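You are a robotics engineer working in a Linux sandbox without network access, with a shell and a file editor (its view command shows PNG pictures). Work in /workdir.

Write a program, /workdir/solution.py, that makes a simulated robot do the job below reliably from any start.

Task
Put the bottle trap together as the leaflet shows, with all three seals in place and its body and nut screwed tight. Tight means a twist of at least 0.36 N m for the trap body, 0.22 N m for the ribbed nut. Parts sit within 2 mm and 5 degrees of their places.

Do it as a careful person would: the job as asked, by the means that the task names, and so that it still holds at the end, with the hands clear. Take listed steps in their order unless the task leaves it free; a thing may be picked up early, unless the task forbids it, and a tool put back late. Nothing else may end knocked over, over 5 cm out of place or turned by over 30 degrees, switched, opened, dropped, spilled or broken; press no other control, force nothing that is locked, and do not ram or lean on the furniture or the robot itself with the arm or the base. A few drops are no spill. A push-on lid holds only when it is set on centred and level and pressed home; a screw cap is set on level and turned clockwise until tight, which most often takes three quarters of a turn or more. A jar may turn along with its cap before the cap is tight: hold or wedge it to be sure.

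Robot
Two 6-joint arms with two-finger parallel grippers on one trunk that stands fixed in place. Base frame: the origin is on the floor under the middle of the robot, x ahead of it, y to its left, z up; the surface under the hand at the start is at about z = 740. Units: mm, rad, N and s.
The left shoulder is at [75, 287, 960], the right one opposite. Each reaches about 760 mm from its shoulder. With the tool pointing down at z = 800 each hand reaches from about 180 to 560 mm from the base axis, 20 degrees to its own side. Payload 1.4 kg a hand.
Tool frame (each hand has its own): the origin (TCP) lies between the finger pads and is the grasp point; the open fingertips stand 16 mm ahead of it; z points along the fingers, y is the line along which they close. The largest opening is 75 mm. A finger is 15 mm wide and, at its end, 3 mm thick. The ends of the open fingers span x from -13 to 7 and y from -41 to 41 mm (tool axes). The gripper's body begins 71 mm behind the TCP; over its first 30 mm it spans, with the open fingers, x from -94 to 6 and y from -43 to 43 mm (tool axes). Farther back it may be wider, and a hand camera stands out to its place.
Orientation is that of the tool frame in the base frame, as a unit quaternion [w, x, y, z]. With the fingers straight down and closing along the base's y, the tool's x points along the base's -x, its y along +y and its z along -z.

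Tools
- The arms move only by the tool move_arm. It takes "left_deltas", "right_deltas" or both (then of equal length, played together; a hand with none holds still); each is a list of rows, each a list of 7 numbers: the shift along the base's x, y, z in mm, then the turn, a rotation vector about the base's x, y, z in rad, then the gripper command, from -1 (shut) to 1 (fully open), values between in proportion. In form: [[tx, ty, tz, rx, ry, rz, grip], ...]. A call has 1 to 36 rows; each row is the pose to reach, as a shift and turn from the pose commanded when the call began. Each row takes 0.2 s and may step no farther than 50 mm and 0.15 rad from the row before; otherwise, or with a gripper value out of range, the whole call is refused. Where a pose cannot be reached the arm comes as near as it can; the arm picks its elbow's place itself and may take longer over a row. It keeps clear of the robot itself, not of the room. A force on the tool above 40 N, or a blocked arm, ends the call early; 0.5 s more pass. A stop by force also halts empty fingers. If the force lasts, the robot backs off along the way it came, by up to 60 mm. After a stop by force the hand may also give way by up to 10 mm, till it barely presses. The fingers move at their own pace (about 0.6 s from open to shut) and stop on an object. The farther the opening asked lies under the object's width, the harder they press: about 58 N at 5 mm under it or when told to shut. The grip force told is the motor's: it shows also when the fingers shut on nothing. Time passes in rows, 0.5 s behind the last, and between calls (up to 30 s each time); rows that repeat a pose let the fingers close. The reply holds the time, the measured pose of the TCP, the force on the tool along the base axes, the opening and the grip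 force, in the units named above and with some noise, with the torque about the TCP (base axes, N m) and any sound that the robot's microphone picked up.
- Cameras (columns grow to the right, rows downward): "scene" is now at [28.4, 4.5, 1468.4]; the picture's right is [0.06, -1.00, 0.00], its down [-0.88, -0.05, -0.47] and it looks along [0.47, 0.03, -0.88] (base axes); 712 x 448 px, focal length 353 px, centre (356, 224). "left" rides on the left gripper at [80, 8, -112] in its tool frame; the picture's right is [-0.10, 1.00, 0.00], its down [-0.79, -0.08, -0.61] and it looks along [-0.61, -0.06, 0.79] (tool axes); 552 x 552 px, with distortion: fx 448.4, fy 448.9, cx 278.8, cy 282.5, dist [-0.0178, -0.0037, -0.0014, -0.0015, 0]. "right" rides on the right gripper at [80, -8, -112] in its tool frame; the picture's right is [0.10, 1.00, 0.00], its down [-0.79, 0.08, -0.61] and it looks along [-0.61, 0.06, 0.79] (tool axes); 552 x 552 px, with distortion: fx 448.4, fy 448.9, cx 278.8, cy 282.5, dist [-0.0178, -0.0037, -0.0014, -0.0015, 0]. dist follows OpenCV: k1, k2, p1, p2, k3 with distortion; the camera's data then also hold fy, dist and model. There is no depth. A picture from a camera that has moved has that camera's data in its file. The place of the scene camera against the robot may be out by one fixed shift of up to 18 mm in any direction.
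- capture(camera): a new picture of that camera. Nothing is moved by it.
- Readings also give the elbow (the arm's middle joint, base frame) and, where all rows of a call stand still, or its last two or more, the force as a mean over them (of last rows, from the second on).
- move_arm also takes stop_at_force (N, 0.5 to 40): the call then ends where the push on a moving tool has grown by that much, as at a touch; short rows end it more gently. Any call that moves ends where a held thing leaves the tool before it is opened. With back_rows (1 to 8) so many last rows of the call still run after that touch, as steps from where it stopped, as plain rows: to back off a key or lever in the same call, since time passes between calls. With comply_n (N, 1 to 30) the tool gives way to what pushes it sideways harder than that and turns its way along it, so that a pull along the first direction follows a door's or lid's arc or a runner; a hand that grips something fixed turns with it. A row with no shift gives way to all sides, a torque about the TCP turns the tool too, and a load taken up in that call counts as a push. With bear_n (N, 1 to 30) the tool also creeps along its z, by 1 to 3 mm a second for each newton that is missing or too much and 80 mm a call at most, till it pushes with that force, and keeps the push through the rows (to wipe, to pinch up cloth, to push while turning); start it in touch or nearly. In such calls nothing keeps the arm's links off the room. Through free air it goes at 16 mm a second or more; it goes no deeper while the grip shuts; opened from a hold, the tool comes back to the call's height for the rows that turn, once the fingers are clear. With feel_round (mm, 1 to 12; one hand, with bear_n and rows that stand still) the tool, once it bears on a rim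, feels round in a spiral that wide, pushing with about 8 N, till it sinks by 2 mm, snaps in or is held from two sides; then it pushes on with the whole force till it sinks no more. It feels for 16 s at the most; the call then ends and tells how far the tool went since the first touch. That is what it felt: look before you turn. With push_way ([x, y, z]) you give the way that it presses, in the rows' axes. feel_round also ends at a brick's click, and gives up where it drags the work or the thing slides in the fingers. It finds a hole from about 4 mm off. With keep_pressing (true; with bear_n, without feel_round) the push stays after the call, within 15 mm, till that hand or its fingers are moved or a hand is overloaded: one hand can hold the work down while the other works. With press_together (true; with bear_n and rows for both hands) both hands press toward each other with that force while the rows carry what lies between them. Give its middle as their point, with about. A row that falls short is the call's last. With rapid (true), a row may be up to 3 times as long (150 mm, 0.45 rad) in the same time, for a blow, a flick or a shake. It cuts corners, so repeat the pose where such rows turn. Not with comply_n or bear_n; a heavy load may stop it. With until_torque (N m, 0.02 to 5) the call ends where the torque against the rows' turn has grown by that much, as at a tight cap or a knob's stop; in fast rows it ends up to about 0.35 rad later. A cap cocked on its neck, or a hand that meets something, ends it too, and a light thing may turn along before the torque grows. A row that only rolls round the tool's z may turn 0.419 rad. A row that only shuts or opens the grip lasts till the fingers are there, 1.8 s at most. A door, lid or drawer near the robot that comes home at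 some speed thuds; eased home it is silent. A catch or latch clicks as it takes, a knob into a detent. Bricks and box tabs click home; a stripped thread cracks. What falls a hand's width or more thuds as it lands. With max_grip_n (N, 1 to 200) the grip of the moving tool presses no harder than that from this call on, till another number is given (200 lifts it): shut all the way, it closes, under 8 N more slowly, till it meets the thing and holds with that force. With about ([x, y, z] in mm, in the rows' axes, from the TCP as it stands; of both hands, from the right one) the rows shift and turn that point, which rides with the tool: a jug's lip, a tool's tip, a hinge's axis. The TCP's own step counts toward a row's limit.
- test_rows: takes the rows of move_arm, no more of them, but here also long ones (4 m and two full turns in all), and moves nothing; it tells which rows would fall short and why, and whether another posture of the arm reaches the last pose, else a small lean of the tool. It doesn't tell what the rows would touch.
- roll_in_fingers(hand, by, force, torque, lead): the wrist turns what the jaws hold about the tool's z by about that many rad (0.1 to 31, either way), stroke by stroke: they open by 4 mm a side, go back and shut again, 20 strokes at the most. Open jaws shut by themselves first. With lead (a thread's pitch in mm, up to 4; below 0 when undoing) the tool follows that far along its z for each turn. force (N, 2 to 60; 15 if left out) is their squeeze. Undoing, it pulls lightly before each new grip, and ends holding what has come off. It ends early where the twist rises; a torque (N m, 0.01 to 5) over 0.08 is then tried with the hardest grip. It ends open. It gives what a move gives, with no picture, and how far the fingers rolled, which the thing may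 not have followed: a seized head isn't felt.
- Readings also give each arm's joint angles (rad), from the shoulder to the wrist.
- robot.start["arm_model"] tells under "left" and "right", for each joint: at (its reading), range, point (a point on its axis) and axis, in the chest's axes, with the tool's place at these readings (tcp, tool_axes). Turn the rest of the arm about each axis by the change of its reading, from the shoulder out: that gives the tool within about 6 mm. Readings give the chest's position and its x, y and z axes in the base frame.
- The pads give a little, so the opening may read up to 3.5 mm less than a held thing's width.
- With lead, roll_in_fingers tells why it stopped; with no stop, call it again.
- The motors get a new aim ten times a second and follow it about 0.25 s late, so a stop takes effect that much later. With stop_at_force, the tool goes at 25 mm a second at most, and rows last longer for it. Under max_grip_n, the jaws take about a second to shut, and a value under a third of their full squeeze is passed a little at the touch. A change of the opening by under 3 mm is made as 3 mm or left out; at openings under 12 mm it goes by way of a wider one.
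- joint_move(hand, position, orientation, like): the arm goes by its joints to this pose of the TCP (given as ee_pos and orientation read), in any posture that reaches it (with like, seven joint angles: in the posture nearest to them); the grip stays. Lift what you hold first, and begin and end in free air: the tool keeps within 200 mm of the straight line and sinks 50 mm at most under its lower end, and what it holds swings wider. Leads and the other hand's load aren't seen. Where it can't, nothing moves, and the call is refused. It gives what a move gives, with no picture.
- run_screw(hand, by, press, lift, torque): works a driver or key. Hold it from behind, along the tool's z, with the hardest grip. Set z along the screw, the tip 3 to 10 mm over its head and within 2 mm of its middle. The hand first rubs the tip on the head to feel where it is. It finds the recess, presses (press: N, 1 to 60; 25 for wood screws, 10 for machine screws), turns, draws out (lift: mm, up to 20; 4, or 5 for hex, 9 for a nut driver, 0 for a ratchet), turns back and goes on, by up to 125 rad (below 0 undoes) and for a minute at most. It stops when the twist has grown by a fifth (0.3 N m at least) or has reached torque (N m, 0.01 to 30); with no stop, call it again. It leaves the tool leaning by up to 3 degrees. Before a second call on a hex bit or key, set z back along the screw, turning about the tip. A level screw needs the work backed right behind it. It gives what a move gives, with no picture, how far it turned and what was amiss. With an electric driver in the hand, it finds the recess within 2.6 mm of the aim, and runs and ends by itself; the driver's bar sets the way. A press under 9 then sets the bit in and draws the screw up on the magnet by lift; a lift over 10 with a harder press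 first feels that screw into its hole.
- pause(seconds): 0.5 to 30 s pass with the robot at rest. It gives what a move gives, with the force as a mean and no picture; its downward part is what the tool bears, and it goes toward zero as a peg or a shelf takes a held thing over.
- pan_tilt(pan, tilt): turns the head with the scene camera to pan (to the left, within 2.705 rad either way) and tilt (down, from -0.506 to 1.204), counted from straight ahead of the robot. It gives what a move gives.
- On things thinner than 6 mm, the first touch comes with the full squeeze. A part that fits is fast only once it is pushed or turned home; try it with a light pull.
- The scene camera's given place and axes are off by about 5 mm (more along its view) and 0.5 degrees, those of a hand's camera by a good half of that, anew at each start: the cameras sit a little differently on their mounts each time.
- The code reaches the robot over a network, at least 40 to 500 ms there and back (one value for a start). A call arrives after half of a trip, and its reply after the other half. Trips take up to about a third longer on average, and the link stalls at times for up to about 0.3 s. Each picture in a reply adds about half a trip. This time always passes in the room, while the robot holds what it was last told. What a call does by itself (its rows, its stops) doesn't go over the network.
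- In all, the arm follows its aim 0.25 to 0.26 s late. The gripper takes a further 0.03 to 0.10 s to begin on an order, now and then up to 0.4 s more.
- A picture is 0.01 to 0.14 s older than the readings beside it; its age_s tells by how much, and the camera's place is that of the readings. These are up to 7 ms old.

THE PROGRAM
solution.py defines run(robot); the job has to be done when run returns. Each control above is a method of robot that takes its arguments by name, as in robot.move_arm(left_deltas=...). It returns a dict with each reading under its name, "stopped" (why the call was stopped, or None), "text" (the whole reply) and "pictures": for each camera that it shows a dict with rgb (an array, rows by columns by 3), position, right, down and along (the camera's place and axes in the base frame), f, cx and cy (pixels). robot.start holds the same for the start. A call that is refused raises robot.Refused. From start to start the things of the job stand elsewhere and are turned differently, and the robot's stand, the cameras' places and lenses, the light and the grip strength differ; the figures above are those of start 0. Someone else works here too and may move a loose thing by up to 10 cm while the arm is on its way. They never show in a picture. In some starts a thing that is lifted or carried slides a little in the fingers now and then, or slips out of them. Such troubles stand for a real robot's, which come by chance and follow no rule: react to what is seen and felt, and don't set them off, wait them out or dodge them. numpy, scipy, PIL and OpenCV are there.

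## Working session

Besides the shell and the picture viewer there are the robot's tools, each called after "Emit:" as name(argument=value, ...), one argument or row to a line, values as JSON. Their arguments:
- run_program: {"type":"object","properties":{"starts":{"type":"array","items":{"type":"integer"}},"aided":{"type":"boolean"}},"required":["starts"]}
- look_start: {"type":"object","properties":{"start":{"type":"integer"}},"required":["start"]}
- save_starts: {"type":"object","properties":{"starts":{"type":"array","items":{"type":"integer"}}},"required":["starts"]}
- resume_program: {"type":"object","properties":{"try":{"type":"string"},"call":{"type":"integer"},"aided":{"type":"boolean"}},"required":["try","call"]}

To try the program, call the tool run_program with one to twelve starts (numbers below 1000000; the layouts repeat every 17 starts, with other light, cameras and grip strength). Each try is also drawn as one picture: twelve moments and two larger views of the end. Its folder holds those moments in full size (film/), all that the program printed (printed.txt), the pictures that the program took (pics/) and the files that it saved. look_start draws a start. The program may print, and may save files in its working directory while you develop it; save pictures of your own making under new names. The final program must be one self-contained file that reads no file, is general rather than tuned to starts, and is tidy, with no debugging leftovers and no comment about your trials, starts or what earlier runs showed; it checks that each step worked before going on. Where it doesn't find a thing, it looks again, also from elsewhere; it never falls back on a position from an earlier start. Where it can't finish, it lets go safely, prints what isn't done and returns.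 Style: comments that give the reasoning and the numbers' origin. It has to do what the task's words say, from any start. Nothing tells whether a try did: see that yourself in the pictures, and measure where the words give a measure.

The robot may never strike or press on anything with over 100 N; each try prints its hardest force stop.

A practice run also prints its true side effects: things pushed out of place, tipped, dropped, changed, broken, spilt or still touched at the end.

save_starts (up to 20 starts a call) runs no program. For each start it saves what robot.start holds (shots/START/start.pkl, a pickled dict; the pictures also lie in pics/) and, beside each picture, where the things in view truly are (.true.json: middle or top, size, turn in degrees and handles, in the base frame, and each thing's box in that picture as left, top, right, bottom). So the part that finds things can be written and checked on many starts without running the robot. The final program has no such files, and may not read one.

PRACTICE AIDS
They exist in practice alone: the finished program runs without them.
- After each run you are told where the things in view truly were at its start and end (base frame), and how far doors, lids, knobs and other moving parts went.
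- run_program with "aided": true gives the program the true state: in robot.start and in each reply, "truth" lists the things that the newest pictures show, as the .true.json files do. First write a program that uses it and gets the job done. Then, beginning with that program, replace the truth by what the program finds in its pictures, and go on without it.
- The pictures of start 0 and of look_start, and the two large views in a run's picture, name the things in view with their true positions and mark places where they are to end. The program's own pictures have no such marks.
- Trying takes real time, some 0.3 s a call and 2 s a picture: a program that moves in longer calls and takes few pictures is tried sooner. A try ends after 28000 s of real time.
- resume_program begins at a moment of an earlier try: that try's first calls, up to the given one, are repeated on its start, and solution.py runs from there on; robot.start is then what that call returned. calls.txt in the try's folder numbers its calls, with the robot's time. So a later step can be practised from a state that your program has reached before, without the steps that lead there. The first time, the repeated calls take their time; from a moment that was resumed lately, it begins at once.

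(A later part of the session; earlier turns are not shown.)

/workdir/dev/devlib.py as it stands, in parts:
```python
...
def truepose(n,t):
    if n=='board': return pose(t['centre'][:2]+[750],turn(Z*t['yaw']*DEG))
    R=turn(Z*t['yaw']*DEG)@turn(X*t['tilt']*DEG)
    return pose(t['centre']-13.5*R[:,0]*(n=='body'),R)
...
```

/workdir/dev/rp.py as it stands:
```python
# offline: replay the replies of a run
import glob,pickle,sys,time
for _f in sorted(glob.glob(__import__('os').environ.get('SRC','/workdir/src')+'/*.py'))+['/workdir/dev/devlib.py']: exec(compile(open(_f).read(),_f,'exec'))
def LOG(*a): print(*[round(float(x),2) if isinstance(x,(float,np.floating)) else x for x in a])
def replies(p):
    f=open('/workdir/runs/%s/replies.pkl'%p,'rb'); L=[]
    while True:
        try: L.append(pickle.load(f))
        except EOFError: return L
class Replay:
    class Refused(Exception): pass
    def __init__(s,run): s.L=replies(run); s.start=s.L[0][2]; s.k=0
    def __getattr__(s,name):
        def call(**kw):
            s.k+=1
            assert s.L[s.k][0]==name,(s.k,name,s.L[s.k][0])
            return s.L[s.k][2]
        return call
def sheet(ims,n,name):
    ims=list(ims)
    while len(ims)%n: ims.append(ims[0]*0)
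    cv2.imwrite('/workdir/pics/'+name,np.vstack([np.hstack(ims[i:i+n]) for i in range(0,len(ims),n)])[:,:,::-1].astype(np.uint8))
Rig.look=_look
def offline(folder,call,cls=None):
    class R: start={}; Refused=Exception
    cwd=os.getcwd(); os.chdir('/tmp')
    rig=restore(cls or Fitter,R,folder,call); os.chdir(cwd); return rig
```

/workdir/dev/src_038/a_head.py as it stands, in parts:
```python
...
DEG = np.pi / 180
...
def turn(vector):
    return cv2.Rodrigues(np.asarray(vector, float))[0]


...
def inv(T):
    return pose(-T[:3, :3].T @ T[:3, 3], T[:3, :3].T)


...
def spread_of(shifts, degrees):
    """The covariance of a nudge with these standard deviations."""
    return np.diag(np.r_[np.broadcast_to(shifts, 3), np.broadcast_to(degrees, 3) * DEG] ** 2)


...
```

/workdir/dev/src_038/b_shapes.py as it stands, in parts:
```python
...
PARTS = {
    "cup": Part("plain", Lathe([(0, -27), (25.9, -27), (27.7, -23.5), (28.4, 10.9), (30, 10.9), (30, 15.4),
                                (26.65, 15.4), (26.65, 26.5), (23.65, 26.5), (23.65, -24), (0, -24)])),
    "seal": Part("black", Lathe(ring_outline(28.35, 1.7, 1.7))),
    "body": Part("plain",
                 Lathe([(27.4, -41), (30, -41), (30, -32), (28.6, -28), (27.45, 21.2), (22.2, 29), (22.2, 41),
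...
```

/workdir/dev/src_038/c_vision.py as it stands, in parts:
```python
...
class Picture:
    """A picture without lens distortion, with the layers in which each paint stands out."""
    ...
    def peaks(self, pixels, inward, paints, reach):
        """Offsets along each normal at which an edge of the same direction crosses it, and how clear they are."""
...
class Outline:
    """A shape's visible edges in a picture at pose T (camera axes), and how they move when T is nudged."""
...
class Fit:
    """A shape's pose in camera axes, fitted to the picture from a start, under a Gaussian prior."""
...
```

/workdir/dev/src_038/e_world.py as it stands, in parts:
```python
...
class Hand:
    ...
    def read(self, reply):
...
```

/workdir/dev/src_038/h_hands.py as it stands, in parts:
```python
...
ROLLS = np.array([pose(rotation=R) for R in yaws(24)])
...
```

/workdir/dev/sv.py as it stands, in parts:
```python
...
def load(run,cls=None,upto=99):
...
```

```bash
cd /workdir; cat > dev/t78.py <<'E'
exec(open('/workdir/dev/rp.py').read())
cases=sum([pickle.load(open(f,'rb')) for f in sorted(glob.glob('dev/outlet_*.pkl'))],[])
np.set_printoptions(precision=0,linewidth=220)
body=PARTS['body']; spread=spread_of(1.5,(2,2,6))
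res=[]
for c in cases:
    B=c['parts']['body']; D=c['board']@inv(truepose('board',c['truth']['board']))
    tx=D[:3,:3]@turn(Z*c['truth']['body']['yaw']*DEG)@X
    loc=B[:3,:3].T@tx; true=(np.arctan2(loc[1],loc[0])/DEG%360)/15
    S=np.zeros((2,24,4))
    for i,(data,free,view) in enumerate(c['pics']):
        P=Picture(data); P.free=free
        bl=[(PARTS[k],view@T) for k,T in c['parts'].items() if k!='body']
        for j,T in enumerate(B@ROLLS):
            f=Fit(P,body,view@T,view@T,spread,bl)
            o=Outline(P,body,f.pose,bl)
            mine=o.rows[:,0,0]>31
            off,clear=P.peaks(o.pixels,o.inward,o.paints,3)
            b=(clear*np.exp(-0.5*(off/0.8)**2)).max(axis=1)
            S[i,j]=f.quality,f.count,b[mine].sum(),mine.sum()
    res.append((c['run'],true,S))
    print(c['run'],'true %.1f'%true,c['line'].split('outlet')[0])
    print('  mean',S[:,:,0].sum(0)*10)
    print('  evid',((S[:,:,0]-0.35)*S[:,:,1]).sum(0))
    print('  outl',(S[:,:,2]-0.3*S[:,:,3]).sum(0))
    print('  cnt ',(S[:,:,3]).sum(0))
pickle.dump(res,open('dev/outres.pkl','wb'))
E
python dev/t78.py
```

```text
028_start12 true 12.0 [304 502/711] 
  mean [ 7.  7.  8.  8.  8.  8.  8.  7.  6.  7.  7.  7. 10.  7.  7.  6.  6.  6.  7.  7.  8.  8.  8.  7.]
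  evid [  2.   6.   8.  12.   4.   6.  13. -16. -18.  -8.   3.   3.  95.  15.  -5. -37. -37. -34. -19.   8.  12.   7.  18.   8.]
  outl [-41. -36. -31. -28. -40. -32. -28. -49. -53. -54. -43. -32.  47. -26. -38. -60. -57. -56. -43. -26. -28. -35. -30. -31.]
  cnt  [145. 137. 117. 101. 150. 159. 163. 206. 226. 248. 295. 297. 261. 352. 354. 317. 315. 316. 289. 180. 153. 153. 134. 127.]
028_start13 true 14.0 [264 499/659] 
  mean [ 8.  8.  7.  7.  8.  8.  8.  8.  8.  7.  6.  6.  7.  7. 10.  6.  6.  6.  6.  5.  5.  6.  6.  7.]
  evid [ -1.  14.   8.   9.  12.  10.  12.  -0.   1.  -8. -21. -21.  -7.   2.  97. -45. -32. -31. -47. -62. -54. -51. -26. -11.]
  outl [-36. -28. -34. -33. -25. -27. -27. -37. -30. -38. -52. -55. -53. -45.  58. -50. -54. -56. -63. -63. -54. -63. -42. -44.]
  cnt  [148. 120. 142. 148. 113. 117. 117. 150. 152. 191. 217. 239. 271. 297. 279. 350. 352. 291. 317. 313. 310. 292. 168. 153.]
028_start4 true 14.0 [279 453/633] 
  mean [ 9.  9.  9.  8.  8.  8.  7.  6.  6.  6.  7.  7.  8.  8. 12. 10. 10. 10.  9.  9.  8.  8.  9.  9.]
  evid [ 40.  45.  39.  34.  22.  24. -10. -20. -17. -38. -20. -13.   7.  19. 131.  44.  52.  48.  28.  39.  37.  28.  40.  43.]
  outl [-32. -27. -34. -41. -46. -49. -64. -60. -66. -78. -69. -62. -55. -42.  57. -23. -34. -37. -31. -31. -42. -39. -31. -31.]
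  cnt  [139. 144. 150. 176. 195. 226. 249. 288. 281. 332. 301. 300. 290. 285. 255. 221. 153. 153. 167. 159. 174. 147. 141. 141.]
032_start40 true 14.1 [365 632/931] 
  mean [10. 10. 10.  8.  8.  7.  7.  6.  6.  6.  6.  7.  7.  8. 12.  9.  9. 10. 10. 10. 10.  9.  9.  9.]
  evid [ 60.  56.  55.  36.  23.   1.   6. -16. -22. -37. -29.   5.  12.  39. 145.  61.  39.  52.  48.  54.  57.  41.  35.  49.]
  outl [-21. -17. -19. -32. -41. -62. -60. -71. -72. -76. -64. -46. -36. -19.  79. -20. -38. -34. -35. -26. -22. -34. -29. -23.]
  cnt  [ 84.  93. 120. 185. 203. 250. 276. 295. 279. 346. 350. 291. 317. 315. 312. 303. 218. 160. 143. 100.  98. 131. 129.  99.]
032_start42 true 14.0 [258 585/784] 
  mean [ 6.  7.  8.  9.  9.  9. 10.  9.  9. 11. 11. 11. 10. 10. 12.  9.  8.  7.  7.  7.  6.  6.  7.  7.]
  evid [-34.   3.  21.  39.  38.  54.  68.  59.  47.  75.  65.  78.  55.  49. 133.  57.  42.   8. -11.   2. -24. -25. -14. -12.]
  outl [-70. -64. -45. -30. -41. -29. -22. -25. -23. -25. -29. -11. -16. -23.  39. -36. -48. -55. -70. -80. -81. -83. -76. -72.]
  cnt  [314. 307. 188. 155. 153. 129. 108. 149. 134. 111. 117. 152. 150. 159. 206. 224. 252. 286. 297. 346. 350. 352. 317. 315.]
032_start44 true 13.2 [272 572/765] 
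  mean [ 7.  7.  7.  7.  7.  8.  8.  9. 11. 11. 12. 12. 12. 14. 12. 11. 11.  9.  9.  8.  7.  7.  7.  8.]
  evid [-11.   1.  -6.  10.  10.  14.  31.  39.  76.  74.  94.  99.  97. 133.  94.  88.  79.  45.  43.  29.  10.  -8.   5.  18.]
  outl [-73. -63. -76. -65. -62. -53. -49. -46. -17. -17. -13.  -8.  -7.  26.  -6. -11. -12. -39. -39. -46. -54. -57. -55. -68.]
  cnt  [339. 341. 341. 301. 305. 295. 236. 214. 145. 106.  69.  55.  52.  64.  78. 101. 123. 206. 220. 248. 288. 288. 266. 337.]
032_start45 true 14.8 [277 540/786] 
  mean [ 6.  6.  6.  7.  8.  8.  8.  9.  8.  9. 10. 11. 11. 10. 11. 10.  9.  8.  8.  6.  6.  7.  6.  6.]
  evid [-38. -29. -26.  -7.  21.  21.  26.  40.  41.  45.  66.  74.  80.  76.  95.  81.  51.  28.  17. -40. -18.  -8. -41. -41.]
  outl [-81. -84. -80. -66. -46. -45. -45. -34. -34. -27. -12.  -1.  -2.  -2.  13.  -5. -28. -51. -57. -79. -73. -59. -77. -85.]
  cnt  [331. 329. 327. 306. 165. 182. 163. 146. 151. 154. 115. 115.  91. 156. 153. 172. 219. 235. 257. 305. 307. 254. 364. 366.]
032_start48 true 15.4 [293 561/775] 
  mean [ 9.  8.  8.  8.  7.  7.  6.  7.  7.  7.  7.  7.  8. 10. 10. 11. 11. 11. 10. 10. 10. 11. 11. 10.]
  evid [ 57.  35.  38.  24. -11.  -3. -28. -14.  -3. -11. -14. -12.   7.  56.  69.  91.  87.  78.  60.  64.  65.  66.  71.  65.]
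  outl [-32. -53. -53. -58. -78. -68. -81. -73. -68. -76. -80. -83. -67. -27. -19.   2.  -2. -14. -29. -29. -29. -29. -25. -29.]
  cnt  [175. 203. 224. 253. 288. 288. 337. 341. 295. 309. 309. 309. 275. 136. 166. 152. 133. 102. 129. 110. 111. 109. 139. 146.]
032_start49 true 14.7 [280 574/808] 
  mean [ 9.  8.  8.  8.  7.  7.  7.  6.  7.  7.  6.  6.  7.  8.  9. 11. 10.  9. 10. 10. 10.  9.  8.  9.]
  evid [ 44.  28.  21.  35. -16. -12.  -8. -21. -10. -15. -31. -21. -15.  15.  46. 129.  42.  35.  39.  51.  49.  39.  36.  46.]
  outl [-28. -37. -35. -24. -48. -50. -55. -59. -48. -56. -80. -72. -63. -48. -29.  37. -38. -38. -40. -27. -25. -31. -38. -28.]
  cnt  [121. 153. 153. 157. 292. 305. 323. 327. 358. 362. 360. 319. 317. 270. 237. 229. 161. 162. 164. 127. 129. 126. 165. 132.]
033_start51 true 13.2 [263 527/896] 
  mean [ 9.  9.  9.  8.  7.  7.  6.  6.  6.  6.  7.  7.  8. 11. 10.  8.  9.  9.  9.  9.  8.  8.  9.  8.]
  evid [ 30.  33.  31.  18.   2.   7. -15. -31. -23. -29. -15.   5.  24. 130.  82.  18.  26.  23.  35.  37.  15.  35.  41.  26.]
  outl [-37. -33. -31. -43. -57. -53. -68. -74. -57. -67. -59. -25. -21.  73.  19. -38. -41. -41. -32. -28. -46. -38. -30. -37.]
  cnt  [152. 155. 150. 188. 211. 231. 267. 297. 279. 350. 293. 317. 315. 312. 312. 267. 164. 153. 129. 116. 161. 153. 114. 152.]
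033_start52 true 14.1 [246 468/799] 
  mean [ 6.  6.  8.  8.  9.  9.  8.  9.  9.  9.  9.  8.  8.  9. 12.  8.  7.  6.  5.  5.  5.  5.  5.  6.]
  evid [-47. -18.  16.  30.  31.  48.  24.  32.  33.  39.  39.  17.  17.  44. 137.  29. -11. -24. -63. -55. -65. -56. -54. -39.]
  outl [-71. -62. -41. -23. -22. -15. -20. -19. -21. -20. -23. -31. -42. -22.  69. -26. -50. -59. -81. -84. -88. -82. -77. -66.]
  cnt  [318. 237. 170. 123.  83.  75.  94.  92. 100. 111. 112. 156. 230. 243. 271. 308. 309. 271. 347. 349. 353. 321. 312. 312.]
033_start54 true 15.4 [356 620/988] 
  mean [ 7.  7.  7.  7.  7.  6.  7.  8.  8.  8.  8.  8.  8.  9. 11. 12. 12. 11. 11. 10. 10.  9.  8.  8.]
  evid [  3. -15.  -1. -10.  -6. -22.  -5.   9.  19.  19.  32.  22.  33.  54. 103. 117. 105.  85.  68.  52.  53.  36.  24.  15.]
  outl [-61. -70. -54. -65. -60. -71. -62. -51. -45. -46. -32. -44. -35. -25.  19.  32.  41.   1. -23. -34. -34. -46. -50. -54.]
  cnt  [273. 301. 250. 319. 317. 316. 284. 211. 208. 208. 166. 221. 238. 227. 165. 140. 162. 146. 144. 142. 146. 190. 211. 238.]
033_start57 true 14.7 [313 541/891] 
  mean [ 7.  6.  6.  6.  7.  7.  7.  7.  7.  8.  8.  9. 10. 10. 11. 12. 10. 10. 10. 10.  9.  8.  8.  7.]
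  evid [-14. -24. -33. -20. -10.  -1.  -3.   7.  -4.  15.  19.  43.  70.  64.  73. 112.  70.  66.  60.  53.  47.  16.  15.  -8.]
  outl [-75. -77. -84. -79. -53. -51. -63. -58. -61. -53. -44. -28.  -6. -10.   8.  32. -15. -19. -20. -27. -33. -52. -52. -67.]
  cnt  [311. 309. 341. 341. 337. 246. 284. 295. 247. 218. 198. 168. 118. 109. 108. 104. 111. 107.  96. 128. 157. 219. 221. 306.]
033_start58 true 14.8 [344 719/1131] 
  mean [ 6.  6.  6.  7.  7.  7.  7.  8.  9.  9.  9.  9.  9.  9. 12. 12. 11. 11. 10.  9.  8.  8.  7.  7.]
  evid [-25. -28. -17. -15.  -4. -10.   6.  23.  49.  40.  46.  48.  51.  56. 101.  91.  65.  74.  51.  44.  36.  34.  -3.   7.]
  outl [-68. -94. -75. -78. -74. -78. -59. -47. -34. -39. -38. -40. -35. -31.   9.   8. -24. -15. -32. -38. -47. -51. -65. -64.]
  cnt  [281. 352. 319. 317. 312. 298. 275. 223. 137. 153. 154. 165. 173. 163. 121. 117. 150. 146. 151. 186. 220. 237. 273. 297.]
033_start61 true 13.6 [261 510/855] 
  mean [ 9.  9.  8.  9.  7.  7.  6.  6.  6.  6.  6.  7.  7.  9. 10.  7.  7.  7.  7.  9.  9. 10.  9. 10.]
  evid [ 51.  38.  23.  42.  -2.  -7. -36. -36. -43. -45. -33.  -1.  11.  51.  96.   7.   7.   9.   7.  37.  28.  49.  42.  66.]
  outl [-11. -14. -27. -26. -43. -62. -73. -72. -75. -72. -68. -47. -45.  -4.  22. -46. -38. -41. -42. -25. -28. -22. -21. -13.]
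  cnt  [ 89.  90. 137. 157. 219. 297. 309. 311. 343. 343. 339. 337. 252. 288. 288. 241. 218. 193. 192. 116. 109. 113.  93.  86.]
038_start53 true 13.3 [262 502/707] 
  mean [ 8.  8.  8.  8.  8.  8.  7.  7.  7.  7.  7.  7.  7. 10.  8.  6.  6.  6.  6.  6.  8.  8.  8.  8.]
  evid [ 14.  15.  24.  30.  16.  21.  -2.   5. -13.  -9.  -8.  -4.  11.  97.  14. -27. -33. -26. -37. -43.  -3.   1.  16.  20.]
  outl [-42. -39. -32. -25. -38. -26. -42. -41. -54. -52. -55. -47. -36.  49. -28. -34. -36. -54. -62. -72. -42. -44. -34. -25.]
  cnt  [150. 144. 119. 117. 150. 167. 187. 199. 215. 233. 273. 297. 259. 350. 303. 319. 319. 317. 292. 275. 164. 153. 125. 101.]
038_start55 true 15.4 [281 598/781] 
  mean [ 6.  6.  7.  6.  5.  6.  7.  7.  9.  9. 10.  9.  8.  9.  9. 12. 11. 11. 11. 10. 10.  9.  7.  7.]
  evid [-20. -17.  -2. -11. -47. -30.   8.   7.  45.  43.  50.  42.  27.  50.  55. 141.  85.  67.  78.  58.  54.  43.   6.  -3.]
  outl [-54. -65. -69. -91. -73. -74. -63. -65. -27. -24. -33. -45. -38. -26. -22.  42.   2.  -6.  -9. -29. -29. -39. -45. -57.]
  cnt  [265. 301. 303. 354. 317. 325. 308. 281. 208. 202. 117. 172. 221. 222. 207. 176. 134. 151. 158. 144. 148. 176. 213. 235.]
038_start60 true 15.0 [294 630/816] 
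  mean [ 6.  6.  7.  7.  8.  8.  9. 10. 10. 10.  9. 10. 10.  9.  8. 11.  8.  7.  6.  5.  6.  5.  6.  6.]
  evid [-34. -31.  -3.   9.  12.  33.  45.  61.  48.  47.  40.  48.  55.  33.  27. 122.  16.  -6. -20. -54. -41. -53. -49. -38.]
  outl [-73. -68. -49. -37. -40. -29. -21. -12. -17. -19. -29. -24. -15. -37. -33.  62. -42. -45. -48. -83. -74. -86. -83. -74.]
  cnt  [320. 318. 237. 241. 159. 109.  82.  60.  81.  97. 110. 110. 106. 218. 240. 264. 301. 309. 291. 358. 360. 357. 336. 297.]
038_start63 true 14.0 [300 495/672] 
  mean [ 8.  8.  9. 10. 10. 11. 11. 11. 10.  9. 10.  9.  9.  8. 12.  9.  8.  6.  6.  6.  6.  6.  6.  7.]
  evid [ 16.  11.  33.  53.  63.  71.  85.  83.  73.  42.  67.  52.  56.  39. 141.  61.  34. -18. -24. -34. -41. -31. -35. -13.]
  outl [-47. -56. -42. -29. -22. -16.  -6.  -4. -12.  -5.  -6. -15. -11. -14.  58. -17. -36. -76. -76. -77. -82. -75. -81. -66.]
  cnt  [199. 217. 172. 122.  80.  55.  38.  52.  85. 104. 113. 154. 169. 223. 259. 297. 295. 338. 337. 323. 316. 328. 331. 273.]
038_start64 true 14.0 [247 482/655] 
  mean [ 6.  8.  9.  9.  9.  9.  9.  8. 10. 10. 10. 10. 10.  9. 12.  8.  7.  7.  7.  7.  6.  6.  6.  6.]
  evid [-23.   7.  34.  31.  30.  39.  39.  36.  53.  60.  48.  49.  51.  49. 128.  28.  -5. -14. -13. -12. -40. -19. -21. -21.]
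  outl [-70. -56. -36. -43. -46. -34. -34. -39. -24. -23. -17. -27. -27. -23.  46. -37. -59. -58. -56. -54. -81. -69. -73. -74.]
  cnt  [297. 249. 139. 153. 160. 155. 145. 159. 121. 117. 150. 146. 152. 157. 210. 222. 259. 297. 297. 263. 352. 317. 317. 313.]
038_start67 true 15.2 [287 528/728] 
  mean [ 7.  9. 10.  9. 10. 10.  9. 10. 11. 11. 11. 10. 10.  9.  9. 12.  8.  8.  7.  6.  6.  7.  7.  7.]
  evid [ -2.  44.  54.  38.  64.  66.  53.  64.  71.  79.  79.  59.  56.  47.  56. 142.  45.  21.   4. -41. -45.   0. -10. -11.]
  outl [-50. -25. -20. -29. -29. -26. -35. -23. -25. -32. -32. -33. -34. -39. -31.  55. -32. -51. -61. -78. -75. -62. -64. -70.]
  cnt  [292. 192. 159. 153. 119. 121. 147. 127. 115. 152. 152. 155. 158. 208. 228. 249. 292. 297. 259. 350. 352. 317. 317. 302.]
038_start71 true 11.3 [329 658/838] 
  mean [8. 8. 8. 7. 7. 7. 6. 6. 7. 6. 8. 9. 8. 7. 7. 8. 9. 9. 9. 8. 7. 7. 8. 9.]
  evid [ 15.  17.  17.   1.  -4. -12. -36. -42. -10. -39.  21.  65.  27.  -5. -22.  -5.  14.  16.  18.  18.   7.   5.  24.  33.]
  outl [-40. -35. -33. -49. -52. -51. -68. -70. -43. -50. -10.  45.   1. -43. -53. -42. -28. -27. -30. -31. -43. -43. -30. -24.]
  cnt  [152. 146. 157. 194. 215. 236. 276. 297. 279. 350. 319. 319. 319. 307. 302. 228. 153. 153. 145. 156. 161. 164. 122.  91.]
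038_start73 true 13.8 [264 488/702] 
  mean [10. 10.  9.  9.  8.  7.  7.  6.  6.  6.  7.  7.  7.  8. 11.  8.  7.  7.  8.  8. 10. 10. 10. 11.]
  evid [ 72.  70.  57.  38.  20.   7. -11. -33. -27. -27. -14. -13. -15.  15. 112.  12.  14.   2.  14.  30.  55.  61.  70.  82.]
  outl [ -7. -11. -20. -30. -36. -55. -64. -69. -66. -54. -75. -63. -68. -35.  47. -36. -39. -47. -37. -29. -15. -14.  -7.  -1.]
  cnt  [ 77.  76.  93. 137. 163. 248. 270. 313. 311. 291. 358. 353. 337. 352. 265. 329. 243. 261. 244. 171.  95.  68.  41.  14.]
```

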